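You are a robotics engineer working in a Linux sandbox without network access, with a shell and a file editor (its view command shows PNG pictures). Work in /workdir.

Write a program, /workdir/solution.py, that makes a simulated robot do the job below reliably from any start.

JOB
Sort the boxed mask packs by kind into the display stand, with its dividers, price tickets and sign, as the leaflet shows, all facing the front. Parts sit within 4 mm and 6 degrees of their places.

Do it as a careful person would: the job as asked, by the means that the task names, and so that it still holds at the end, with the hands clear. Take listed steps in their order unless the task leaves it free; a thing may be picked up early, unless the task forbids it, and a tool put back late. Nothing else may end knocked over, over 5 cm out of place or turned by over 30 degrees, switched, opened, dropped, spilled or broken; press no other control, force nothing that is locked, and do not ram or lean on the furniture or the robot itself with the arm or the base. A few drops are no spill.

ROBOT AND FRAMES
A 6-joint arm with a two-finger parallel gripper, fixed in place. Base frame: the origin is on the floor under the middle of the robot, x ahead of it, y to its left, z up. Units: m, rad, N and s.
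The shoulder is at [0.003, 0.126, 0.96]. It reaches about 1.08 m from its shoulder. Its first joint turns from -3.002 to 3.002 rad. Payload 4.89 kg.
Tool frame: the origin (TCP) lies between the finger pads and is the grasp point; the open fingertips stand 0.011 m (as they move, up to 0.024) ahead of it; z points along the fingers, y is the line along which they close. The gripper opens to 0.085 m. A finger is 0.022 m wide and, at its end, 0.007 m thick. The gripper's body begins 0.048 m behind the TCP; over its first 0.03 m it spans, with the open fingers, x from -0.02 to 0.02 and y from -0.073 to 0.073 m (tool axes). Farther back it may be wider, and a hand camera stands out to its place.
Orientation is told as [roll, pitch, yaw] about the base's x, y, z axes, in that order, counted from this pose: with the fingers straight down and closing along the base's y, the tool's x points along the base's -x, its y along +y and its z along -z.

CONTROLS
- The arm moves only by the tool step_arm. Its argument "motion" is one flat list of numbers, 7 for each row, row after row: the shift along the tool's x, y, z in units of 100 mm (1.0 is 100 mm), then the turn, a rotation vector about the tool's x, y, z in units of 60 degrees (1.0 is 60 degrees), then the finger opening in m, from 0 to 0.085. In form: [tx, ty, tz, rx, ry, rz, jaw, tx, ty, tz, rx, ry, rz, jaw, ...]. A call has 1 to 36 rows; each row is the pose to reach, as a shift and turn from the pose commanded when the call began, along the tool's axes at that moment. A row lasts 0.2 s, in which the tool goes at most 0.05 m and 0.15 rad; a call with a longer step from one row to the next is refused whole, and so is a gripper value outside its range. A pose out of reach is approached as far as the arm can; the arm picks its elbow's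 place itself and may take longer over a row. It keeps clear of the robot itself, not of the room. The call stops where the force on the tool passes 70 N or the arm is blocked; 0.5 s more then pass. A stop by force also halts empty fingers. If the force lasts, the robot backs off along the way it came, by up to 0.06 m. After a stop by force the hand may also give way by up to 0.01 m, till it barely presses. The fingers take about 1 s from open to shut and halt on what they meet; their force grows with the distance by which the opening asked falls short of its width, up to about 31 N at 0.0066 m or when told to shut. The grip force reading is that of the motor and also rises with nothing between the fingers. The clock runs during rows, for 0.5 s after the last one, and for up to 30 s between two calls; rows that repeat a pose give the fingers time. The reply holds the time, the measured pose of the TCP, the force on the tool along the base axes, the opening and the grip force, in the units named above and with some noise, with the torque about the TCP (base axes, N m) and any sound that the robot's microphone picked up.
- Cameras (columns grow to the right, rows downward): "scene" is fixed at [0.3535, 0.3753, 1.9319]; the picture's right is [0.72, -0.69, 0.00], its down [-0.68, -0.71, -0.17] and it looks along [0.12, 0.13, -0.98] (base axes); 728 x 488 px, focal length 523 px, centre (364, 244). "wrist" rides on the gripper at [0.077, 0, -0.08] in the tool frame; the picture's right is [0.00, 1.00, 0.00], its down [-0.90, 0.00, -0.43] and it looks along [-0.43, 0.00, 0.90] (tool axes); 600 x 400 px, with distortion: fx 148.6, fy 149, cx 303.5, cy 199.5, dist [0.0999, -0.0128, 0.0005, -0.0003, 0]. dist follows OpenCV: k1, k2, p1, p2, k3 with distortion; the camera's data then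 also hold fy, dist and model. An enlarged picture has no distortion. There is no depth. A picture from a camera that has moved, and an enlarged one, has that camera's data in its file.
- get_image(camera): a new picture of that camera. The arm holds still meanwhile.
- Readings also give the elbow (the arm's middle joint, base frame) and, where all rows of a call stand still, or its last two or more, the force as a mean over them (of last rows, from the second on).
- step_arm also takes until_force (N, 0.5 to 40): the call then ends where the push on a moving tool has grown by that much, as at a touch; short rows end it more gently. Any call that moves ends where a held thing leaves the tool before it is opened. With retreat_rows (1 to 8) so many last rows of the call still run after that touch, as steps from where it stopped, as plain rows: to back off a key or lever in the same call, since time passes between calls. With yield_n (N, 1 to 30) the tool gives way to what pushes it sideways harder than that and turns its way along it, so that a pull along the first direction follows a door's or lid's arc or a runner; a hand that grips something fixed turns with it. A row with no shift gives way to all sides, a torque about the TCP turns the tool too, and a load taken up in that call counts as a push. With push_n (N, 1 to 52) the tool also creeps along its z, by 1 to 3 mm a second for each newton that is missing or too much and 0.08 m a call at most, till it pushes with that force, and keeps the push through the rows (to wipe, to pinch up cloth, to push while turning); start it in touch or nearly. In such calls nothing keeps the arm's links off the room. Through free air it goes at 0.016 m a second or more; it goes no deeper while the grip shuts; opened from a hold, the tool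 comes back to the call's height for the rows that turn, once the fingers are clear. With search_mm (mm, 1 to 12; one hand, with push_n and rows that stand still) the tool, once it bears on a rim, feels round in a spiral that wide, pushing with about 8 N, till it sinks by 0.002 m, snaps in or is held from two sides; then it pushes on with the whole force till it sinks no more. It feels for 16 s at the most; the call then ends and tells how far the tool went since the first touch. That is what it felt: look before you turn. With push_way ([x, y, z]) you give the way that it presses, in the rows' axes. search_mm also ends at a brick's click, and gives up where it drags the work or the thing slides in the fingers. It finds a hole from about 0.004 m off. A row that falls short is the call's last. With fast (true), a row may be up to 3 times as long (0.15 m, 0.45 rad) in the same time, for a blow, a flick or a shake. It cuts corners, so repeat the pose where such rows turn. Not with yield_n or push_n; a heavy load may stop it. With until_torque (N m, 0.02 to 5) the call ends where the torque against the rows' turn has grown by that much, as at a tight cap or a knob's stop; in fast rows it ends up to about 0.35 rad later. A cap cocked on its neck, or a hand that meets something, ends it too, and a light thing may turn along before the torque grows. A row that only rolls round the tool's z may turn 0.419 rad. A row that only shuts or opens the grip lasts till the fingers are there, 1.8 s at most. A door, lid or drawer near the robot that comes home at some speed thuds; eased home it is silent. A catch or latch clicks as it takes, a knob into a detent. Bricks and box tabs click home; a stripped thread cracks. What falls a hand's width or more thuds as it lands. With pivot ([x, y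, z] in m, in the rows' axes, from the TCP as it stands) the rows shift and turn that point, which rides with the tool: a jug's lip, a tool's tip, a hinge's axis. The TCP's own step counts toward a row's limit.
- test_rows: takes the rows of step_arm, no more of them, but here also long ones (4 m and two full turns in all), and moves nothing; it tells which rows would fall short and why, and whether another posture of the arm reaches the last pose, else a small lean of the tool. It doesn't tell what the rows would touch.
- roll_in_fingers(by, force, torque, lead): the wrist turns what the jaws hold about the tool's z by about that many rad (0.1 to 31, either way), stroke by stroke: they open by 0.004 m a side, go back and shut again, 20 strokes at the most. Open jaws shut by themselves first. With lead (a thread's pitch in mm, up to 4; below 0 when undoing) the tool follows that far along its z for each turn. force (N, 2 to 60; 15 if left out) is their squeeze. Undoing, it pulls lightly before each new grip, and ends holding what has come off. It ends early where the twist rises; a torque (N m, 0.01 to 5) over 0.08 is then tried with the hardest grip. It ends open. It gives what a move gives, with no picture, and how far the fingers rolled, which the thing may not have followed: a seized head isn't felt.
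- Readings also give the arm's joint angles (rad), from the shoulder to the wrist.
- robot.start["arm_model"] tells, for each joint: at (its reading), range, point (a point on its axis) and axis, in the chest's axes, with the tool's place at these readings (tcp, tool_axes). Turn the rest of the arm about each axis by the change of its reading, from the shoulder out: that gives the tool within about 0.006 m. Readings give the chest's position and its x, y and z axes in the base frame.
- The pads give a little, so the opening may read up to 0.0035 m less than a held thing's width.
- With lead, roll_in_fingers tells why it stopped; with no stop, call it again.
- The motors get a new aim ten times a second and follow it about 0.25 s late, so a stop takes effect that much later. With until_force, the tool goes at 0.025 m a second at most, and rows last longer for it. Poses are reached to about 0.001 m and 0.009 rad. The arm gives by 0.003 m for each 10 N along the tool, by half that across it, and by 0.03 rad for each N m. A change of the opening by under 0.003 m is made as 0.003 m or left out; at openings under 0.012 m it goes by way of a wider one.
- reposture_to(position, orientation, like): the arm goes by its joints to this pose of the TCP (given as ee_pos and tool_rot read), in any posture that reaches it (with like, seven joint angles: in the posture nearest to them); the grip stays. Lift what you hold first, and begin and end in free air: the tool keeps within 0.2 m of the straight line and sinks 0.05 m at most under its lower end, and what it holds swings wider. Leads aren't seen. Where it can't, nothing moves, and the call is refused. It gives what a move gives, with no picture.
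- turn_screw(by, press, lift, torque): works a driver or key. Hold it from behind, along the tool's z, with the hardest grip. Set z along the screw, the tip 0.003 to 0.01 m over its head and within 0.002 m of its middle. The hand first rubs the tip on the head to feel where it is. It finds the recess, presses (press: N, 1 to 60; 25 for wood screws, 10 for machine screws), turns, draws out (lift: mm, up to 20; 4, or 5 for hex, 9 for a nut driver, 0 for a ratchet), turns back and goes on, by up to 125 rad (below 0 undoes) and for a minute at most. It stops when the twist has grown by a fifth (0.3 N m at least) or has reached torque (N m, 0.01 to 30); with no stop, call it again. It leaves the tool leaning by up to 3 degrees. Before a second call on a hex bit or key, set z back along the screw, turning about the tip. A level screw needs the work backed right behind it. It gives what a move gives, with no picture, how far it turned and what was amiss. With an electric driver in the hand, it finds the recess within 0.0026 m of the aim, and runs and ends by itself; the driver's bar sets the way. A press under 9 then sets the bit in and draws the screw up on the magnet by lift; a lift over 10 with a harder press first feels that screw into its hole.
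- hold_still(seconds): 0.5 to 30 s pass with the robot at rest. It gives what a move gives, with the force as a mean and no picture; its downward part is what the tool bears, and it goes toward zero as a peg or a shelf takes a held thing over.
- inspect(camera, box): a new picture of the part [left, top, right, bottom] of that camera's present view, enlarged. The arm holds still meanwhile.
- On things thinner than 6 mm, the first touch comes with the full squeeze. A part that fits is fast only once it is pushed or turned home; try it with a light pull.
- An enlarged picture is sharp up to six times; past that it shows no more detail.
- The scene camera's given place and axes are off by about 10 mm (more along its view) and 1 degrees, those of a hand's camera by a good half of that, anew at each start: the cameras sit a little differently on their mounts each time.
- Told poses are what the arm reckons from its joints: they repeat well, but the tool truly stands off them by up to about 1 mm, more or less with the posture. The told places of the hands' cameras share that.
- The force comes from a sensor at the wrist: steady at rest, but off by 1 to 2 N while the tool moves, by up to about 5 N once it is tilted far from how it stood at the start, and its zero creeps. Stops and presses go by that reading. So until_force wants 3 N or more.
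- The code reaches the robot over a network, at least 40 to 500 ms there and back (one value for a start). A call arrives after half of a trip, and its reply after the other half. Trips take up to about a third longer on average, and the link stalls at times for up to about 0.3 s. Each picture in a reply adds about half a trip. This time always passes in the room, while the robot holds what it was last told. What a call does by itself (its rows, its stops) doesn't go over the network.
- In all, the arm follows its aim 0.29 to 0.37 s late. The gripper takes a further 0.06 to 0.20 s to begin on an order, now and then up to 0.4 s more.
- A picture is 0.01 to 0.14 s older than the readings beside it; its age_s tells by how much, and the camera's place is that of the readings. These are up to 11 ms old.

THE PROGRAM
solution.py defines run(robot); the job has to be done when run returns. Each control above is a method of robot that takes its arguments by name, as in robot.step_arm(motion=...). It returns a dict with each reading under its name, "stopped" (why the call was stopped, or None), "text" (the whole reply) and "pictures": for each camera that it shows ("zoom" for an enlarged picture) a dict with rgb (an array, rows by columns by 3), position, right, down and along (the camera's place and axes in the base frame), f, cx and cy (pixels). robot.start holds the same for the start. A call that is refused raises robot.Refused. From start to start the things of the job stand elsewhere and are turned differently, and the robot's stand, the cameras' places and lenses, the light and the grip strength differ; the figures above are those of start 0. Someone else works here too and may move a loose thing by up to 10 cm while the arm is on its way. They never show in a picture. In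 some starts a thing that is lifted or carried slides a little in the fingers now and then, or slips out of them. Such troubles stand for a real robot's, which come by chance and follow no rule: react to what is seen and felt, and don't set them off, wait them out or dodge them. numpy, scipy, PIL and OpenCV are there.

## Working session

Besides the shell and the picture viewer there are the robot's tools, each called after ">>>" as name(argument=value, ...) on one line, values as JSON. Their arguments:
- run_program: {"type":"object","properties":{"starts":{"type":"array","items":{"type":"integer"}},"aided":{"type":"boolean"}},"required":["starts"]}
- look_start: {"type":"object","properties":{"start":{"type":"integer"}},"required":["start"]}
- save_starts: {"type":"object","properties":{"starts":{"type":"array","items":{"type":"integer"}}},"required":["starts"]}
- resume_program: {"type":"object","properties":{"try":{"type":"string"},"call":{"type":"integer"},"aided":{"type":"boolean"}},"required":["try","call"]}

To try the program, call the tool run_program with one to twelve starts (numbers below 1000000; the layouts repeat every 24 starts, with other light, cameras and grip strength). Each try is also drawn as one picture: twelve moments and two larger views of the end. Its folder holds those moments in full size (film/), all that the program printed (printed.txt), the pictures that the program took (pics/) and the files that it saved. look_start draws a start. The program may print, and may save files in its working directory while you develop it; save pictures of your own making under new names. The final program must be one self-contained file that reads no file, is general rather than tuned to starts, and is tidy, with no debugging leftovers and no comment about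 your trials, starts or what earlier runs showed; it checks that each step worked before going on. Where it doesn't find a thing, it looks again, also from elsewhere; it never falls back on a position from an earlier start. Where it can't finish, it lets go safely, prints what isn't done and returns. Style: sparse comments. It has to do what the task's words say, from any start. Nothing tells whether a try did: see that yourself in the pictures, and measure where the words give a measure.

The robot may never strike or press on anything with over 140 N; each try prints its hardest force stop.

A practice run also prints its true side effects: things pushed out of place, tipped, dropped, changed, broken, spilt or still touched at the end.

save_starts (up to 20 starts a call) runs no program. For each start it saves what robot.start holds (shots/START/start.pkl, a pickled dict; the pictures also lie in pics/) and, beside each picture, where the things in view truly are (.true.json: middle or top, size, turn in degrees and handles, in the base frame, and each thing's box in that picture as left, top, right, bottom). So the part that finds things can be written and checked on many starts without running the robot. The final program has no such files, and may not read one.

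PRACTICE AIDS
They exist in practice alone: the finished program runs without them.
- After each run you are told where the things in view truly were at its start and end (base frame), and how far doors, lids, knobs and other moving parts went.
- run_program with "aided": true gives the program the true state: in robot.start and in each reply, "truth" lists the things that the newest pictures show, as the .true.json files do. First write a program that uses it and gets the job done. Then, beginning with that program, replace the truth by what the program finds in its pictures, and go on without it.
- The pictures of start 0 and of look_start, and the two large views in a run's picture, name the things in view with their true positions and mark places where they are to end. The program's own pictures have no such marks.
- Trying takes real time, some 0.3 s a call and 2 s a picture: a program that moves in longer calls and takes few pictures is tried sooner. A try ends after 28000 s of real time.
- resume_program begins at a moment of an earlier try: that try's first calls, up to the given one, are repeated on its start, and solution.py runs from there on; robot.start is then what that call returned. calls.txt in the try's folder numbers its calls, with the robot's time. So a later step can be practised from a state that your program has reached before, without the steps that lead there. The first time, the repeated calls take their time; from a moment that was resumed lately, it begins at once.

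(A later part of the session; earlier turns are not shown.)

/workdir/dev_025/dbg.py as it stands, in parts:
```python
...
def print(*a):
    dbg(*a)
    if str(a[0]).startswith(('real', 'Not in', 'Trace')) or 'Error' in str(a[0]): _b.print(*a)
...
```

```bash
cd /workdir && cat > /tmp/unused.py <<'E'
import ast,collections,re
src=open('solution.py').read()
t=ast.parse(src)
loads=collections.Counter()
for n in ast.walk(t):
    if isinstance(n,ast.Name) and isinstance(n.ctx,ast.Load): loads[n.id]+=1
    if isinstance(n,ast.Attribute) and isinstance(n.ctx,ast.Load): loads[n.attr]+=1
for n in ast.walk(t):
    if isinstance(n,(ast.FunctionDef,ast.ClassDef)) and not loads[n.name] and not n.name.startswith('__'): print('unused def',n.name,n.lineno)
    if isinstance(n,ast.Name) and isinstance(n.ctx,ast.Store) and not loads[n.id] and n.id!='_': print('unused name',n.id,n.lineno)
    if isinstance(n,ast.Attribute) and isinstance(n.ctx,ast.Store) and not loads[n.attr]: print('unused attr',n.attr,n.lineno)
    if isinstance(n,(ast.Import,ast.ImportFrom)):
        for a in n.names:
            if not loads[(a.asname or a.name).split('.')[0]]: print('unused import',a.name)
for f in ast.walk(t):
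    if isinstance(f,ast.FunctionDef):
        l={n.id for n in ast.walk(f) if isinstance(n,ast.Name) and isinstance(n.ctx,ast.Load)}
        s={n.id for n in ast.walk(f) if isinstance(n,ast.Name) and isinstance(n.ctx,ast.Store)}
        for x in s-l-{'_'}: print('local unused',f.name,x)
        for a in f.args.args:
            if a.arg not in l and a.arg!='self': print('arg unused',f.name,a.arg)
E
python /tmp/unused.py; grep -n -i -E 'truth|dbg|open\(|pickle|start[0-9]|run 0|trial' solution.py; diff dev/clean_027.py solution.py | head -250
```

```text
534,535c534
<     side = np.sign(apply(inv(held), CAMERA[:3, 3])[1])
<     grid = np.stack(np.meshgrid(np.arange(-21, 22, 1.0), [side * 1.4], np.arange(13, 40, 1.5)), -1)[0]
---
>     grid = np.stack(np.meshgrid(np.arange(-21, 22, 1.0), [-1.4], np.arange(13, 40, 1.5)), -1)[0]
634c633,634
<     readings = [print_bands(view, ticket) for view in views]
---
>     rays = [apply(inv(ticket.T), view.T[:3, 3]) - TICKET.middle for view in views]
>     readings = [print_bands(view, ticket) for view, ray in zip(views, rays) if abs(ray[1]) > 0.2 * norm(ray)]
937a938,947
> def landings(part, holder):
>     """The heights and leans at which a part may stand after a fall into its socket, with the sweep for fitting it."""
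>     if part.shape is TICKET:
>         loose = [(height, 0, (6, 2, 3, 14, 20, 0)) for height in (0, 0.006)]
>         return loose + [(0, lean, (3, 1, 0.5, 2, 0, 0)) for lean in (-11, 0, 11)]
>     if part.shape is PACK and holder.shape is RACK:
>         return [(0, 0, (35, 4, 2, 2, 2, 0))]
>     return [(height, 0, (5, 2, 7, 6, 4, 0)) for height in ((0, 0.014, 0.028) if holder.shape is STAND else (0,))]
> 
> 
1132,1138c1142,1143
<             heights, sweep = (0, 0.014, 0.028) if holder is self.stand else (0,), (5, 2, 7, 6, 4, 0)
<             if part.shape is TICKET:
<                 heights, sweep = (0, 0.006), (6, 2, 3, 14, 20, 0)
<             if part.shape is PACK and holder is self.rack:
<                 sweep = (35, 4, 2, 2, 2, 0)
<             for height in heights:
<                 part.parent, part.local = holder, raised(place, height)
---
>             for height, lean, sweep in landings(part, holder):
>                 part.parent, part.local = holder, raised(place @ pose(turn=(lean * DEG, 0, 0)), height)
1277c1282
<         if part.shape is TICKET:
---
>         if part.shape in (TICKET, SIGN):
1279,1286c1284,1289
<             view = self.look(padded(apply(part.T, np.r_[TICKET.corners, TICKET.corners - (0, 0, 0.015)]), 0.008))
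<             slide, agreement = print_slide(first, view, held)
<             if agreement > 0.8 and upright(goal) and abs(apply(inv(held), CAMERA[:3, 3])[1]) > 0.04:
<                 part.local = slide @ held
<             return
<         if part is self.sign and abs(apply(inv(held) @ CAMERA, self.mount[:3, 3])[0]) < 0.103:
<             # With its narrow side out of sight, a slide of the sign can only be felt as it is lowered.
<             self.fly(self.above(goal @ inv(held)))
---
>             # A slide shows in a ticket's print; where that is out of sight, it is felt as the part is lowered.
>             if part.shape is TICKET and upright(goal) and apply(inv(held), CAMERA[:3, 3])[1] < -0.04:
>                 view = self.look(padded(apply(part.T, np.r_[TICKET.corners, TICKET.corners - (0, 0, 0.015)]), 0.008))
>                 slide, agreement = print_slide(first, view, held)
>                 if agreement > 0.8:
>                     part.local = slide @ held
1290c1293,1294
<         for margin in (0.018, 0.05):
---
>         asides = ((0.03, -0.12), (-0.02, -0.06))
>         for margin, detour in ((0.018, ()), (0.018, asides), (0.05, asides)):
1292c1296
<             for x, y in ((0.03, -0.12), (-0.02, -0.06), (0, 0)):
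---
>             for x, y in (*detour, (0, 0)):
1300,1301c1304,1307
<             if score > 0.9:
<                 part.local = slide @ held if abs(off[2]) > 3.2 * MM or abs(off[4]) > 1.3 * DEG else held
---
>             moved = abs(off[2]) > 3.2 * MM or abs(off[4]) > 1.3 * DEG
>             # One background is enough to show that nothing has changed, but not to measure a slide.
>             if score > (0.9 if detour else 2.5) and (detour or not moved):
>                 part.local = slide @ held if moved else held
1473,1475c1479,1484
<         for part in self.seats:
<             if part not in self.done and (part not in self.missing or any(part in parts for _, parts in step)):
<                 self.attempt(part)
---
>         before = None
>         while before != self.done:
>             before = set(self.done)
>             for part in self.seats:
>                 if part not in self.done and (part not in self.missing or any(part in parts for _, parts in step)):
>                     self.attempt(part)
```

```bash
cd /workdir && ls; ls tries 2>/dev/null | tail -10; d=$(ls -d */029_start161 2>/dev/null | head -1); echo $d; head -30 $d/printed.txt; head -20 $d/dbg.txt
```

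```text
__pycache__
dev
dev_021
dev_022
dev_023
dev_025
dev_027
dev_ctx5
pics
runs
shots
solution.py
start0
tmp
runs/029_start161
real 1250s cpu 64s calls 454 views 145 robot time 1004.0
Traceback (most recent call last):
  File "solution.py", line 1614, in run
    _run2(robot); raise RuntimeError('stress build')
                  ^^^^^^^^^^^^^^^^^^^^^^^^^^^^^^^^^^
RuntimeError: stress build
   [v1 sweep_colours stand1 f=536] 0.19 d=42.0 144.3 0.0 0.0 0.0 -21.3 TRUE-EST -2.2 -17.6 0.0 -0.6 tilt 0/0.0
   [v1 sweep_colours rack2 f=536] 0.27 d=-14.7 -77.6 0.0 0.0 0.0 -16.0
   [v1 sweep_colours tray3 f=536] 0.28 d=-42.3 17.7 0.0 0.0 0.0 -10.6
   [v1 sweep_colours tray4 f=536] 0.35 d=71.7 69.5 0.0 0.0 0.0 -28.0
scene [0.19 0.27 0.28 0.35]
   <call 3 t=20.5 F=[-0.1, 0.5, 0.0] out of reach, approached as far as the arm can: row 25 (row 25: the arm would meet the robot's body; short by 0.015 m and 0.035 rad)
the arm was stopped on its way
   [v2 sweep_colours stand1 f=536] 0.19 d=40.4 145.9 0.0 0.0 0.0 -21.4 TRUE-EST -1.9 -17.2 0.0 -0.4 tilt 0/0.0
   [v2 sweep_colours rack2 f=536] 0.28 d=-16.0 -74.9 0.0 0.0 0.0 -16.0
   [v2 sweep_colours tray3 f=536] 0.27 d=-41.6 16.3 0.0 0.0 0.0 -10.0
   [v2 sweep_colours tray4 f=536] 0.35 d=71.3 73.3 0.0 0.0 0.0 -28.0
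scene [0.19 0.28 0.27 0.35]
   [v3 sweep_colours tray4 f=333] 0.25 d=-16.1 -20.5 0.0 0.0 0.0 0.6
   [v4 sweep_colours tray4 f=440] 0.26 d=-0.8 -1.2 0.0 0.0 0.0 -0.0
   [v4 align tray4 f=440] 0.99 d=-0.1 -1.1 1.5 0.1 0.2 -0.5
   [v4 align tray4 f=440] 0.99 d=-0.0 0.0 -0.0 -0.0 0.0 0.0
   [v5 sweep_colours stand1 f=218] 0.23 d=1.2 -23.3 0.0 0.0 0.0 -0.7 TRUE-EST -3.1 6.1 0.0 0.3 tilt 0/0.0
   [v6 sweep_colours stand1 f=261] 0.23 d=0.0 0.0 0.0 0.0 0.0 0.0 TRUE-EST -3.1 6.1 0.0 0.3 tilt 0/0.0
   [v6 align stand1 f=261] 0.92 d=-0.1 -0.7 0.8 -0.1 -0.1 0.4 TRUE-EST -2.8 6.7 -0.8 -0.1 tilt 0/0.1
   [v6 align stand1 f=261] 0.92 d=-0.0 -0.0 0.0 -0.0 -0.0 -0.0 TRUE-EST -2.8 6.7 -0.8 -0.1 tilt 0/0.1
```

```bash
cd /workdir && cp solution.py dev/clean_030.py && rm -rf dev_030 && mkdir dev_030 && cp dev/p?_*.py dev_030/
```

```text
(no output)
```

>>> run_program(starts=[212,213,214,215,216,217,218,219,220,221,222,223])

```text
start 212: the program ran to its end; ended at 778 s after 337 calls; force stops 0; side effects: none; picture: runs/030_start212/film.png
truly, at the start (base frame, m): mask display stand middle [0.509, 0.684, 0.835], turned -46.0 degrees; lane divider middle [0.311, 0.643, 0.803], turned -135.0 degrees; lane divider middle [0.396, 0.559, 0.803], turned -135.0 degrees; lane divider middle [0.481, 0.474, 0.803], turned -135.0 degrees; black price ticket middle [0.401, 0.5, 0.769], turned -45.0 degrees; green price ticket middle [0.274, 0.627, 0.769], turned -45.0 degrees; white price ticket middle [0.465, 0.436, 0.769], turned -45.0 degrees; pink price ticket middle [0.337, 0.564, 0.769], turned -45.0 degrees; mask sign middle [0.423, 0.585, 0.791], turned -45.0 degrees; boxed kids mask pack middle [0.144, 0.821, 0.811], turned -50.0 degrees; boxed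 cloth mask pack middle [0.177, 0.849, 0.811], turned -50.0 degrees; boxed pale mask pack middle [0.209, 0.877, 0.811], turned -50.0 degrees; boxed cloth mask pack middle [0.242, 0.905, 0.811], turned 130.0 degrees; boxed kids mask pack middle [0.275, 0.933, 0.811], turned -50.0 degrees; boxed cloth mask pack middle [0.307, 0.961, 0.811], turned -50.0 degrees; boxed pink mask pack middle [0.649, 0.317, 0.811], turned -39.0 degrees
truly, at the end (base frame, m): mask display stand middle [0.509, 0.684, 0.835], turned -46.0 degrees; lane divider middle [0.439, 0.76, 0.804], turned -46.0 degrees; lane divider middle [0.511, 0.686, 0.804], turned -46.0 degrees; lane divider middle [0.583, 0.614, 0.804], turned -46.0 degrees; black price ticket middle [0.343, 0.737, 0.772], turned -46.0 degrees; green price ticket middle [0.415, 0.664, 0.772], turned -46.0 degrees; white price ticket middle [0.486, 0.592, 0.772], turned -46.0 degrees; pink price ticket middle [0.558, 0.519, 0.772], turned -46.0 degrees; mask sign middle [0.567, 0.742, 0.947], turned -46.0 degrees; boxed kids mask pack middle [0.476, 0.722, 0.837], turned -46.0 degrees; boxed cloth mask pack middle [0.43, 0.822, 0.859], turned -46.0 degrees; boxed pale mask pack middle [0.546, 0.65, 0.837], turned -46.0 degrees; boxed cloth mask pack middle [0.376, 0.769, 0.815], turned -46.0 degrees; boxed kids mask pack middle [0.447, 0.696, 0.815], turned -46.0 degrees; boxed cloth mask pack middle [0.404, 0.794, 0.837], turned -46.0 degrees; boxed pink mask pack middle [0.645, 0.605, 0.859], turned -46.0 degrees

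start 213: the program ran to its end; ended at 846 s after 331 calls; force stops 0; side effects: none; picture: runs/030_start213/film.png
truly, at the start (base frame, m): mask display stand middle [0.456, 0.685, 0.835], turned -38.0 degrees; lane divider middle [0.225, 0.616, 0.803], turned -142.0 degrees; lane divider middle [0.299, 0.522, 0.803], turned -142.0 degrees; lane divider middle [0.373, 0.427, 0.803], turned -142.0 degrees; black price ticket middle [0.297, 0.463, 0.769], turned -52.0 degrees; green price ticket middle [0.186, 0.605, 0.769], turned -52.0 degrees; white price ticket middle [0.352, 0.392, 0.769], turned -52.0 degrees; pink price ticket middle [0.241, 0.534, 0.769], turned -52.0 degrees; mask sign middle [0.329, 0.545, 0.791], turned -52.0 degrees; boxed kids mask pack middle [0.074, 0.754, 0.811], turned -34.0 degrees; boxed cloth mask pack middle [0.099, 0.79, 0.811], turned -34.0 degrees; boxed pale mask pack middle [0.123, 0.825, 0.811], turned -34.0 degrees; boxed cloth mask pack middle [0.147, 0.861, 0.811], turned 146.0 degrees; boxed kids mask pack middle [0.171, 0.897, 0.811], turned -34.0 degrees; boxed cloth mask pack middle [0.195, 0.932, 0.811], turned -34.0 degrees; boxed pink mask pack middle [0.546, 0.291, 0.811], turned -32.0 degrees
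truly, at the end (base frame, m): mask display stand middle [0.456, 0.685, 0.835], turned -38.0 degrees; lane divider middle [0.377, 0.75, 0.804], turned -39.0 degrees; lane divider middle [0.457, 0.687, 0.804], turned -38.0 degrees; lane divider middle [0.538, 0.624, 0.804], turned -38.0 degrees; black price ticket middle [0.285, 0.716, 0.772], turned -38.0 degrees; green price ticket middle [0.365, 0.652, 0.772], turned -38.0 degrees; white price ticket middle [0.446, 0.59, 0.772], turned -38.0 degrees; pink price ticket middle [0.525, 0.527, 0.772], turned -38.0 degrees; mask sign middle [0.506, 0.75, 0.947], turned -38.0 degrees; boxed kids mask pack middle [0.417, 0.718, 0.837], turned -38.0 degrees; boxed cloth mask pack middle [0.36, 0.812, 0.859], turned -38.0 degrees; boxed pale mask pack middle [0.498, 0.656, 0.837], turned -39.0 degrees; boxed cloth mask pack middle [0.313, 0.752, 0.815], turned -38.0 degrees; boxed kids mask pack middle [0.394, 0.688, 0.815], turned -38.0 degrees; boxed cloth mask pack middle [0.337, 0.782, 0.837], turned -38.0 degrees; boxed pink mask pack middle [0.601, 0.623, 0.859], turned -38.0 degrees

start 214: the program ran to its end; ended at 805 s after 362 calls; force stops 0; side effects: none; picture: runs/030_start214/film.png
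truly, at the start (base frame, m): mask display stand middle [0.583, 0.662, 0.835], turned -46.0 degrees; lane divider middle [0.346, 0.606, 0.803], turned -131.0 degrees; lane divider middle [0.436, 0.527, 0.803], turned -131.0 degrees; lane divider middle [0.527, 0.448, 0.803], turned -131.0 degrees; black price ticket middle [0.445, 0.469, 0.769], turned -41.0 degrees; green price ticket middle [0.31, 0.587, 0.769], turned -41.0 degrees; white price ticket middle [0.513, 0.41, 0.769], turned -41.0 degrees; pink price ticket middle [0.378, 0.528, 0.769], turned -41.0 degrees; mask sign middle [0.461, 0.556, 0.791], turned -41.0 degrees; boxed kids mask pack middle [0.211, 0.737, 0.811], turned -43.0 degrees; boxed cloth mask pack middle [0.24, 0.769, 0.811], turned -43.0 degrees; boxed pale mask pack middle [0.27, 0.8, 0.811], turned -43.0 degrees; boxed cloth mask pack middle [0.3, 0.831, 0.811], turned 137.0 degrees; boxed kids mask pack middle [0.329, 0.862, 0.811], turned -43.0 degrees; boxed cloth mask pack middle [0.359, 0.893, 0.811], turned -43.0 degrees; boxed pink mask pack middle [0.645, 0.328, 0.811], turned -50.0 degrees
truly, at the end (base frame, m): mask display stand middle [0.583, 0.662, 0.835], turned -46.0 degrees; lane divider middle [0.514, 0.737, 0.804], turned -46.0 degrees; lane divider middle [0.655, 0.591, 0.804], turned -46.0 degrees; lane divider middle [0.585, 0.663, 0.804], turned -46.0 degrees; black price ticket middle [0.418, 0.716, 0.772], turned -46.0 degrees; green price ticket middle [0.488, 0.64, 0.772], turned -46.0 degrees; white price ticket middle [0.56, 0.569, 0.772], turned -46.0 degrees; pink price ticket middle [0.631, 0.496, 0.772], turned -46.0 degrees; mask sign middle [0.641, 0.718, 0.947], turned -46.0 degrees; boxed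 kids mask pack middle [0.579, 0.726, 0.859], turned -46.0 degrees; boxed cloth mask pack middle [0.506, 0.8, 0.859], turned -46.0 degrees; boxed pale mask pack middle [0.647, 0.652, 0.859], turned -46.0 degrees; boxed cloth mask pack middle [0.45, 0.747, 0.815], turned -46.0 degrees; boxed kids mask pack middle [0.522, 0.673, 0.815], turned -46.0 degrees; boxed cloth mask pack middle [0.478, 0.775, 0.837], turned -46.0 degrees; boxed pink mask pack middle [0.718, 0.58, 0.859], turned -46.0 degrees
a pack is not where it was
a pack slipped out of the fingers

start 215: the program ran to its end; ended at 751 s after 329 calls; force stops 0; side effects: none; picture: runs/030_start215/film.png
truly, at the start (base frame, m): mask display stand middle [0.442, 0.546, 0.835], turned -44.0 degrees; lane divider middle [0.24, 0.502, 0.803], turned -135.0 degrees; lane divider middle [0.325, 0.417, 0.803], turned -135.0 degrees; lane divider middle [0.41, 0.332, 0.803], turned -135.0 degrees; black price ticket middle [0.33, 0.359, 0.769], turned -45.0 degrees; green price ticket middle [0.203, 0.486, 0.769], turned -45.0 degrees; white price ticket middle [0.394, 0.295, 0.769], turned -45.0 degrees; pink price ticket middle [0.267, 0.422, 0.769], turned -45.0 degrees; mask sign middle [0.352, 0.444, 0.791], turned -45.0 degrees; boxed kids mask pack middle [0.087, 0.684, 0.811], turned -60.0 degrees; boxed cloth mask pack middle [0.124, 0.706, 0.811], turned -60.0 degrees; boxed pale mask pack middle [0.161, 0.727, 0.811], turned -60.0 degrees; boxed cloth mask pack middle [0.198, 0.749, 0.811], turned 120.0 degrees; boxed kids mask pack middle [0.236, 0.77, 0.811], turned -60.0 degrees; boxed cloth mask pack middle [0.273, 0.792, 0.811], turned -60.0 degrees; boxed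 pink mask pack middle [0.542, 0.209, 0.811], turned -41.0 degrees
truly, at the end (base frame, m): mask display stand middle [0.442, 0.546, 0.835], turned -44.0 degrees; lane divider middle [0.369, 0.619, 0.804], turned -44.0 degrees; lane divider middle [0.443, 0.549, 0.804], turned -44.0 degrees; lane divider middle [0.518, 0.478, 0.804], turned -44.0 degrees; black price ticket middle [0.275, 0.594, 0.772], turned -44.0 degrees; green price ticket middle [0.349, 0.524, 0.772], turned -44.0 degrees; white price ticket middle [0.422, 0.453, 0.772], turned -44.0 degrees; pink price ticket middle [0.496, 0.382, 0.772], turned -44.0 degrees; mask sign middle [0.498, 0.606, 0.947], turned -44.0 degrees; boxed kids mask pack middle [0.408, 0.584, 0.837], turned -44.0 degrees; boxed cloth mask pack middle [0.358, 0.682, 0.859], turned -44.0 degrees; boxed pale mask pack middle [0.481, 0.512, 0.837], turned -44.0 degrees; boxed cloth mask pack middle [0.307, 0.626, 0.815], turned -44.0 degrees; boxed kids mask pack middle [0.38, 0.556, 0.815], turned -44.0 degrees; boxed cloth mask pack middle [0.333, 0.655, 0.837], turned -44.0 degrees; boxed pink mask pack middle [0.581, 0.47, 0.859], turned -44.0 degrees

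start 216: the program ran to its end; ended at 757 s after 345 calls; force stops 0; side effects: none; picture: runs/030_start216/film.png
truly, at the start (base frame, m): mask display stand middle [0.536, 0.712, 0.835], turned -44.0 degrees; lane divider middle [0.324, 0.654, 0.803], turned -134.0 degrees; lane divider middle [0.41, 0.57, 0.803], turned -134.0 degrees; lane divider middle [0.496, 0.486, 0.803], turned -134.0 degrees; black price ticket middle [0.415, 0.512, 0.769], turned -44.0 degrees; green price ticket middle [0.287, 0.638, 0.769], turned -44.0 degrees; white price ticket middle [0.48, 0.449, 0.769], turned -44.0 degrees; pink price ticket middle [0.351, 0.575, 0.769], turned -44.0 degrees; mask sign middle [0.437, 0.598, 0.791], turned -44.0 degrees; boxed kids mask pack middle [0.142, 0.817, 0.811], turned -53.0 degrees; boxed cloth mask pack middle [0.177, 0.842, 0.811], turned -53.0 degrees; boxed pale mask pack middle [0.211, 0.868, 0.811], turned -53.0 degrees; boxed cloth mask pack middle [0.246, 0.894, 0.811], turned 127.0 degrees; boxed kids mask pack middle [0.28, 0.919, 0.811], turned -53.0 degrees; boxed cloth mask pack middle [0.315, 0.945, 0.811], turned -53.0 degrees; boxed pink mask pack middle [0.629, 0.35, 0.811], turned -51.0 degrees
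truly, at the end (base frame, m): mask display stand middle [0.536, 0.712, 0.835], turned -44.0 degrees; lane divider middle [0.465, 0.785, 0.804], turned -44.0 degrees; lane divider middle [0.538, 0.714, 0.804], turned -44.0 degrees; lane divider middle [0.612, 0.643, 0.804], turned -44.0 degrees; black price ticket middle [0.37, 0.759, 0.772], turned -44.0 degrees; green price ticket middle [0.443, 0.689, 0.772], turned -44.0 degrees; white price ticket middle [0.516, 0.617, 0.772], turned -44.0 degrees; pink price ticket middle [0.59, 0.546, 0.772], turned -44.0 degrees; mask sign middle [0.593, 0.77, 0.947], turned -44.0 degrees; boxed kids mask pack middle [0.502, 0.75, 0.837], turned -44.0 degrees; boxed cloth mask pack middle [0.455, 0.847, 0.859], turned -44.0 degrees; boxed pale mask pack middle [0.576, 0.678, 0.837], turned -44.0 degrees; boxed cloth mask pack middle [0.402, 0.793, 0.815], turned -44.0 degrees; boxed kids mask pack middle [0.476, 0.723, 0.815], turned -44.0 degrees; boxed cloth mask pack middle [0.428, 0.821, 0.837], turned -44.0 degrees; boxed pink mask pack middle [0.675, 0.634, 0.859], turned -44.0 degrees

start 217: the program ran to its end; ended at 792 s after 336 calls; force stops 0; side effects: none; picture: runs/030_start217/film.png
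truly, at the start (base frame, m): mask display stand middle [0.521, 0.551, 0.835], turned -45.0 degrees; lane divider middle [0.301, 0.493, 0.803], turned -132.0 degrees; lane divider middle [0.39, 0.413, 0.803], turned -132.0 degrees; lane divider middle [0.48, 0.333, 0.803], turned -132.0 degrees; black price ticket middle [0.399, 0.354, 0.769], turned -42.0 degrees; green price ticket middle [0.264, 0.474, 0.769], turned -42.0 degrees; white price ticket middle [0.466, 0.295, 0.769], turned -42.0 degrees; pink price ticket middle [0.331, 0.414, 0.769], turned -42.0 degrees; mask sign middle [0.416, 0.441, 0.791], turned -42.0 degrees; boxed kids mask pack middle [0.189, 0.623, 0.811], turned -31.0 degrees; boxed cloth mask pack middle [0.211, 0.66, 0.811], turned -31.0 degrees; boxed pale mask pack middle [0.233, 0.696, 0.811], turned -31.0 degrees; boxed cloth mask pack middle [0.255, 0.733, 0.811], turned 149.0 degrees; boxed kids mask pack middle [0.278, 0.77, 0.811], turned -31.0 degrees; boxed cloth mask pack middle [0.3, 0.807, 0.811], turned -31.0 degrees; boxed pink mask pack middle [0.647, 0.189, 0.811], turned -47.0 degrees
truly, at the end (base frame, m): mask display stand middle [0.521, 0.551, 0.835], turned -45.0 degrees; lane divider middle [0.524, 0.553, 0.804], turned -45.0 degrees; lane divider middle [0.595, 0.481, 0.804], turned -44.0 degrees; lane divider middle [0.45, 0.625, 0.804], turned -44.0 degrees; black price ticket middle [0.356, 0.6, 0.772], turned -45.0 degrees; green price ticket middle [0.429, 0.529, 0.772], turned -44.0 degrees; white price ticket middle [0.501, 0.457, 0.772], turned -45.0 degrees; pink price ticket middle [0.574, 0.385, 0.772], turned -44.0 degrees; mask sign middle [0.578, 0.61, 0.947], turned -44.0 degrees; boxed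 kids mask pack middle [0.515, 0.614, 0.859], turned -44.0 degrees; boxed cloth mask pack middle [0.44, 0.687, 0.859], turned -44.0 degrees; boxed pale mask pack middle [0.587, 0.544, 0.859], turned -44.0 degrees; boxed cloth mask pack middle [0.387, 0.634, 0.815], turned -44.0 degrees; boxed kids mask pack middle [0.461, 0.561, 0.815], turned -44.0 degrees; boxed cloth mask pack middle [0.416, 0.66, 0.837], turned -44.0 degrees; boxed pink mask pack middle [0.659, 0.472, 0.859], turned -44.0 degrees

start 218: the program ran to its end; ended at 2423 s after 1168 calls; force stops 0; side effects: none; picture: runs/030_start218/film.png
truly, at the start (base frame, m): mask display stand middle [0.382, 0.68, 0.835], turned -42.0 degrees; lane divider middle [0.168, 0.637, 0.803], turned -138.0 degrees; lane divider middle [0.248, 0.547, 0.803], turned -138.0 degrees; lane divider middle [0.328, 0.458, 0.803], turned -138.0 degrees; black price ticket middle [0.25, 0.489, 0.769], turned -48.0 degrees; green price ticket middle [0.129, 0.622, 0.769], turned -48.0 degrees; white price ticket middle [0.31, 0.422, 0.769], turned -48.0 degrees; pink price ticket middle [0.19, 0.556, 0.769], turned -48.0 degrees; mask sign middle [0.276, 0.573, 0.791], turned -48.0 degrees; boxed kids mask pack middle [0.058, 0.776, 0.811], turned -36.0 degrees; boxed cloth mask pack middle [0.083, 0.811, 0.811], turned -36.0 degrees; boxed pale mask pack middle [0.108, 0.846, 0.811], turned -36.0 degrees; boxed cloth mask pack middle [0.133, 0.881, 0.811], turned 144.0 degrees; boxed kids mask pack middle [0.158, 0.916, 0.811], turned -36.0 degrees; boxed cloth mask pack middle [0.184, 0.951, 0.811], turned -36.0 degrees; boxed pink mask pack middle [0.492, 0.363, 0.811], turned -44.0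 degrees
truly, at the end (base frame, m): mask display stand middle [0.382, 0.68, 0.835], turned -42.0 degrees; lane divider middle [0.308, 0.752, 0.804], turned -42.0 degrees; lane divider middle [0.384, 0.684, 0.804], turned -41.0 degrees; lane divider middle [0.452, 0.607, 0.823], turned -43.0 degrees; black price ticket middle [0.211, 0.721, 0.772], turned -42.0 degrees; green price ticket middle [0.289, 0.655, 0.772], turned -42.0 degrees; white price ticket middle [0.368, 0.593, 0.763], turned -42.0 degrees; pink price ticket middle [0.441, 0.518, 0.772], turned -42.0 degrees; mask sign middle [0.436, 0.742, 0.947], turned -43.0 degrees; boxed kids mask pack middle [0.346, 0.717, 0.837], turned -43.0 degrees; boxed cloth mask pack middle [0.295, 0.813, 0.859], turned -43.0 degrees; boxed pale mask pack middle [0.421, 0.649, 0.837], turned -43.0 degrees; boxed cloth mask pack middle [0.243, 0.758, 0.815], turned -43.0 degrees; boxed kids mask pack middle [0.319, 0.688, 0.815], turned -43.0 degrees; boxed cloth mask pack middle [0.27, 0.785, 0.837], turned -43.0 degrees; boxed pink mask pack middle [0.523, 0.61, 0.859], turned -43.0 degrees
a divider won't go in
a divider won't go in
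a divider is not where it was put
a divider won't go in
a divider won't go in
the fingers met something on the way to a divider
a divider is not where it was put
a divider is not to be seen
a divider is not to be seen
a divider is not to be seen
a divider is not to be seen
a divider is not to be seen
a divider is not to be seen
a pack won't go in
a ticket is not where it was put
there is no way to take hold of a ticket
there is no way to take hold of a ticket
there is no way to take hold of a ticket
Not in its place: divider 
Not in its place: ticket pale

start 219: the program ran to its end; ended at 758 s after 337 calls; force stops 0; side effects: none; picture: runs/030_start219/film.png
truly, at the start (base frame, m): mask display stand middle [0.528, 0.602, 0.835], turned -42.0 degrees; lane divider middle [0.297, 0.562, 0.803], turned -135.0 degrees; lane divider middle [0.381, 0.476, 0.803], turned -135.0 degrees; lane divider middle [0.466, 0.391, 0.803], turned -135.0 degrees; black price ticket middle [0.386, 0.418, 0.769], turned -45.0 degrees; green price ticket middle [0.259, 0.546, 0.769], turned -45.0 degrees; white price ticket middle [0.449, 0.354, 0.769], turned -45.0 degrees; pink price ticket middle [0.323, 0.482, 0.769], turned -45.0 degrees; mask sign middle [0.408, 0.503, 0.791], turned -45.0 degrees; boxed kids mask pack middle [0.195, 0.713, 0.811], turned -38.0 degrees; boxed cloth mask pack middle [0.222, 0.747, 0.811], turned -38.0 degrees; boxed pale mask pack middle [0.249, 0.78, 0.811], turned -38.0 degrees; boxed cloth mask pack middle [0.276, 0.814, 0.811], turned 142.0 degrees; boxed kids mask pack middle [0.302, 0.848, 0.811], turned -38.0 degrees; boxed cloth mask pack middle [0.329, 0.881, 0.811], turned -38.0 degrees; boxed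 pink mask pack middle [0.62, 0.29, 0.811], turned -51.0 degrees
truly, at the end (base frame, m): mask display stand middle [0.528, 0.602, 0.835], turned -42.0 degrees; lane divider middle [0.454, 0.672, 0.804], turned -42.0 degrees; lane divider middle [0.53, 0.604, 0.804], turned -42.0 degrees; lane divider middle [0.606, 0.537, 0.804], turned -42.0 degrees; black price ticket middle [0.359, 0.644, 0.772], turned -42.0 degrees; green price ticket middle [0.435, 0.576, 0.772], turned -42.0 degrees; white price ticket middle [0.512, 0.508, 0.772], turned -42.0 degrees; pink price ticket middle [0.588, 0.44, 0.772], turned -41.0 degrees; mask sign middle [0.582, 0.664, 0.947], turned -41.0 degrees; boxed kids mask pack middle [0.517, 0.666, 0.859], turned -42.0 degrees; boxed cloth mask pack middle [0.441, 0.734, 0.859], turned -41.0 degrees; boxed pale mask pack middle [0.593, 0.599, 0.859], turned -41.0 degrees; boxed cloth mask pack middle [0.389, 0.677, 0.815], turned -42.0 degrees; boxed kids mask pack middle [0.467, 0.61, 0.815], turned -41.0 degrees; boxed cloth mask pack middle [0.415, 0.706, 0.837], turned -42.0 degrees; boxed pink mask pack middle [0.67, 0.531, 0.859], turned -42.0 degrees

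start 220: the program ran to its end; ended at 775 s after 371 calls; force stops 0; side effects: none; picture: runs/030_start220/film.png
truly, at the start (base frame, m): mask display stand middle [0.417, 0.641, 0.835], turned -52.0 degrees; lane divider middle [0.156, 0.568, 0.803], turned -137.0 degrees; lane divider middle [0.238, 0.481, 0.803], turned -137.0 degrees; lane divider middle [0.321, 0.393, 0.803], turned -137.0 degrees; black price ticket middle [0.242, 0.422, 0.769], turned -47.0 degrees; green price ticket middle [0.118, 0.553, 0.769], turned -47.0 degrees; white price ticket middle [0.303, 0.356, 0.769], turned -47.0 degrees; pink price ticket middle [0.18, 0.487, 0.769], turned -47.0 degrees; mask sign middle [0.266, 0.507, 0.791], turned -47.0 degrees; boxed kids mask pack middle [0.023, 0.733, 0.811], turned -44.0 degrees; boxed cloth mask pack middle [0.053, 0.763, 0.811], turned -44.0 degrees; boxed pale mask pack middle [0.084, 0.794, 0.811], turned -44.0 degrees; boxed cloth mask pack middle [0.114, 0.825, 0.811], turned 136.0 degrees; boxed kids mask pack middle [0.144, 0.855, 0.811], turned -44.0 degrees; boxed cloth mask pack middle [0.174, 0.886, 0.811], turned -44.0 degrees; boxed pink mask pack middle [0.49, 0.295, 0.811], turned -53.0 degrees
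truly, at the end (base frame, m): mask display stand middle [0.417, 0.641, 0.835], turned -52.0 degrees; lane divider middle [0.357, 0.723, 0.804], turned -52.0 degrees; lane divider middle [0.419, 0.642, 0.804], turned -52.0 degrees; lane divider middle [0.482, 0.562, 0.804], turned -52.0 degrees; black price ticket middle [0.259, 0.711, 0.772], turned -53.0 degrees; green price ticket middle [0.322, 0.631, 0.772], turned -52.0 degrees; white price ticket middle [0.385, 0.55, 0.772], turned -52.0 degrees; pink price ticket middle [0.448, 0.47, 0.772], turned -52.0 degrees; mask sign middle [0.482, 0.691, 0.947], turned -52.0 degrees; boxed kids mask pack middle [0.389, 0.683, 0.837], turned -52.0 degrees; boxed cloth mask pack middle [0.355, 0.787, 0.859], turned -52.0 degrees; boxed pale mask pack middle [0.45, 0.602, 0.837], turned -52.0 degrees; boxed cloth mask pack middle [0.295, 0.74, 0.815], turned -52.0 degrees; boxed kids mask pack middle [0.358, 0.658, 0.815], turned -52.0 degrees; boxed cloth mask pack middle [0.325, 0.763, 0.837], turned -52.0 degrees; boxed pink mask pack middle [0.543, 0.544, 0.859], turned -52.0 degrees

start 221: the program ran to its end; ended at 792 s after 363 calls; force stops 0; side effects: none; picture: runs/030_start221/film.png
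truly, at the start (base frame, m): mask display stand middle [0.442, 0.671, 0.835], turned -46.0 degrees; lane divider middle [0.205, 0.608, 0.803], turned -135.0 degrees; lane divider middle [0.29, 0.523, 0.803], turned -135.0 degrees; lane divider middle [0.375, 0.438, 0.803], turned -135.0 degrees; black price ticket middle [0.295, 0.465, 0.769], turned -45.0 degrees; green price ticket middle [0.168, 0.592, 0.769], turned -45.0 degrees; white price ticket middle [0.359, 0.401, 0.769], turned -45.0 degrees; pink price ticket middle [0.231, 0.528, 0.769], turned -45.0 degrees; mask sign middle [0.317, 0.55, 0.791], turned -45.0 degrees; boxed kids mask pack middle [0.065, 0.765, 0.811], turned -53.0 degrees; boxed cloth mask pack middle [0.099, 0.791, 0.811], turned -53.0 degrees; boxed pale mask pack middle [0.134, 0.817, 0.811], turned -53.0 degrees; boxed cloth mask pack middle [0.168, 0.843, 0.811], turned 127.0 degrees; boxed kids mask pack middle [0.202, 0.869, 0.811], turned -53.0 degrees; boxed cloth mask pack middle [0.236, 0.895, 0.811], turned -53.0 degrees; boxed pink mask pack middle [0.514, 0.326, 0.811], turned -42.0 degrees
truly, at the end (base frame, m): mask display stand middle [0.442, 0.671, 0.835], turned -46.0 degrees; lane divider middle [0.374, 0.747, 0.804], turned -47.0 degrees; lane divider middle [0.444, 0.673, 0.804], turned -47.0 degrees; lane divider middle [0.515, 0.6, 0.804], turned -47.0 degrees; black price ticket middle [0.277, 0.726, 0.772], turned -46.0 degrees; green price ticket middle [0.348, 0.653, 0.772], turned -46.0 degrees; white price ticket middle [0.419, 0.579, 0.772], turned -46.0 degrees; pink price ticket middle [0.489, 0.505, 0.772], turned -47.0 degrees; mask sign middle [0.501, 0.729, 0.947], turned -47.0 degrees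; boxed kids mask pack middle [0.41, 0.71, 0.837], turned -47.0 degrees; boxed cloth mask pack middle [0.365, 0.81, 0.859], turned -47.0 degrees; boxed pale mask pack middle [0.479, 0.637, 0.837], turned -47.0 degrees; boxed cloth mask pack middle [0.311, 0.758, 0.815], turned -47.0 degrees; boxed kids mask pack middle [0.381, 0.684, 0.815], turned -47.0 degrees; boxed cloth mask pack middle [0.338, 0.783, 0.837], turned -47.0 degrees; boxed pink mask pack middle [0.577, 0.59, 0.859], turned -47.0 degrees
a pack is not where it was

start 222: the program ran to its end; ended at 1961 s after 814 calls; force stops 0; side effects: none; picture: runs/030_start222/film.png
truly, at the start (base frame, m): mask display stand middle [0.489, 0.58, 0.835], turned -48.0 degrees; lane divider middle [0.269, 0.538, 0.803], turned -138.0 degrees; lane divider middle [0.348, 0.448, 0.803], turned -138.0 degrees; lane divider middle [0.428, 0.358, 0.803], turned -138.0 degrees; black price ticket middle [0.35, 0.389, 0.769], turned -48.0 degrees; green price ticket middle [0.23, 0.524, 0.769], turned -48.0 degrees; white price ticket middle [0.409, 0.322, 0.769], turned -48.0 degrees; pink price ticket middle [0.29, 0.457, 0.769], turned -48.0 degrees; mask sign middle [0.377, 0.473, 0.791], turned -48.0 degrees; boxed kids mask pack middle [0.147, 0.682, 0.811], turned -50.0 degrees; boxed cloth mask pack middle [0.18, 0.71, 0.811], turned -50.0 degrees; boxed pale mask pack middle [0.213, 0.737, 0.811], turned -50.0 degrees; boxed cloth mask pack middle [0.246, 0.764, 0.811], turned 130.0 degrees; boxed kids mask pack middle [0.28, 0.792, 0.811], turned -50.0 degrees; boxed cloth mask pack middle [0.313, 0.819, 0.811], turned -50.0 degrees; boxed pink mask pack middle [0.601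, 0.236, 0.811], turned -46.0 degrees
truly, at the end (base frame, m): mask display stand middle [0.489, 0.58, 0.835], turned -48.0 degrees; lane divider middle [0.424, 0.658, 0.804], turned -48.0 degrees; lane divider middle [0.492, 0.583, 0.804], turned -48.0 degrees; lane divider middle [0.56, 0.507, 0.804], turned -48.0 degrees; black price ticket middle [0.239, 0.885, 0.741], turned -50.0 degrees; green price ticket middle [0.395, 0.565, 0.772], turned -48.0 degrees; white price ticket middle [0.463, 0.489, 0.772], turned -48.0 degrees; pink price ticket middle [0.531, 0.413, 0.772], turned -48.0 degrees; mask sign middle [0.55, 0.636, 0.947], turned -48.0 degrees; boxed kids mask pack middle [0.486, 0.646, 0.859], turned -48.0 degrees; boxed cloth mask pack middle [0.281, 0.608, 0.772], turned -27.0 degrees; boxed pale mask pack middle [0.556, 0.57, 0.859], turned -48.0 degrees; boxed cloth mask pack middle [0.362, 0.671, 0.815], turned -49.0 degrees; boxed kids mask pack middle [0.429, 0.595, 0.815], turned -48.0 degrees; boxed cloth mask pack middle [0.39, 0.697, 0.837], turned -48.0 degrees; boxed pink mask pack middle [0.622, 0.495, 0.859], turned -48.0 degrees
a divider slipped out of the fingers
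a pack slipped out of the fingers
a pack is not to be seen
a pack is not to be seen
a pack is not to be seen
a pack is not to be seen
a pack is not to be seen
a pack is not to be seen
a ticket won't go in
a ticket won't go in
a ticket won't go in
a ticket won't go in
a ticket slipped out of the fingers
a ticket is not to be seen
a ticket is not to be seen
the fingers missed a ticket
there is no way to take hold of a ticket
there is no way to take hold of a ticket
Not in its place: pack cloth
Not in its place: ticket cloth

start 223: the program ran to its end; ended at 855 s after 343 calls; force stops 0; side effects: none; picture: runs/030_start223/film.png
truly, at the start (base frame, m): mask display stand middle [0.534, 0.624, 0.835], turned -48.0 degrees; lane divider middle [0.323, 0.583, 0.803], turned -134.0 degrees; lane divider middle [0.409, 0.499, 0.803], turned -134.0 degrees; lane divider middle [0.494, 0.415, 0.803], turned -134.0 degrees; black price ticket middle [0.414, 0.44, 0.769], turned -44.0 degrees; green price ticket middle [0.286, 0.566, 0.769], turned -44.0 degrees; white price ticket middle [0.479, 0.377, 0.769], turned -44.0 degrees; pink price ticket middle [0.35, 0.503, 0.769], turned -44.0 degrees; mask sign middle [0.435, 0.526, 0.791], turned -44.0 degrees; boxed kids mask pack middle [0.181, 0.728, 0.811], turned -49.0 degrees; boxed cloth mask pack middle [0.213, 0.756, 0.811], turned -49.0 degrees; boxed pale mask pack middle [0.246, 0.784, 0.811], turned -49.0 degrees; boxed cloth mask pack middle [0.279, 0.812, 0.811], turned 131.0 degrees; boxed kids mask pack middle [0.311, 0.84, 0.811], turned -49.0 degrees; boxed cloth mask pack middle [0.344, 0.868, 0.811], turned -49.0 degrees; boxed pink mask pack middle [0.633, 0.255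, 0.811], turned -38.0 degrees
truly, at the end (base frame, m): mask display stand middle [0.534, 0.624, 0.835], turned -48.0 degrees; lane divider middle [0.469, 0.703, 0.804], turned -48.0 degrees; lane divider middle [0.606, 0.551, 0.804], turned -48.0 degrees; lane divider middle [0.537, 0.627, 0.804], turned -48.0 degrees; black price ticket middle [0.371, 0.684, 0.772], turned -48.0 degrees; green price ticket middle [0.44, 0.608, 0.772], turned -48.0 degrees; white price ticket middle [0.509, 0.532, 0.772], turned -48.0 degrees; pink price ticket middle [0.578, 0.457, 0.772], turned -48.0 degrees; mask sign middle [0.596, 0.679, 0.947], turned -48.0 degrees; boxed kids mask pack middle [0.531, 0.689, 0.859], turned -48.0 degrees; boxed cloth mask pack middle [0.462, 0.766, 0.859], turned -48.0 degrees; boxed pale mask pack middle [0.6, 0.613, 0.859], turned -48.0 degrees; boxed cloth mask pack middle [0.405, 0.714, 0.815], turned -48.0 degrees; boxed kids mask pack middle [0.474, 0.638, 0.815], turned -48.0 degrees; boxed cloth mask pack middle [0.434, 0.739, 0.837], turned -48.0 degrees; boxed pink mask pack middle [0.667, 0.54, 0.859], turned -48.0 degrees
```

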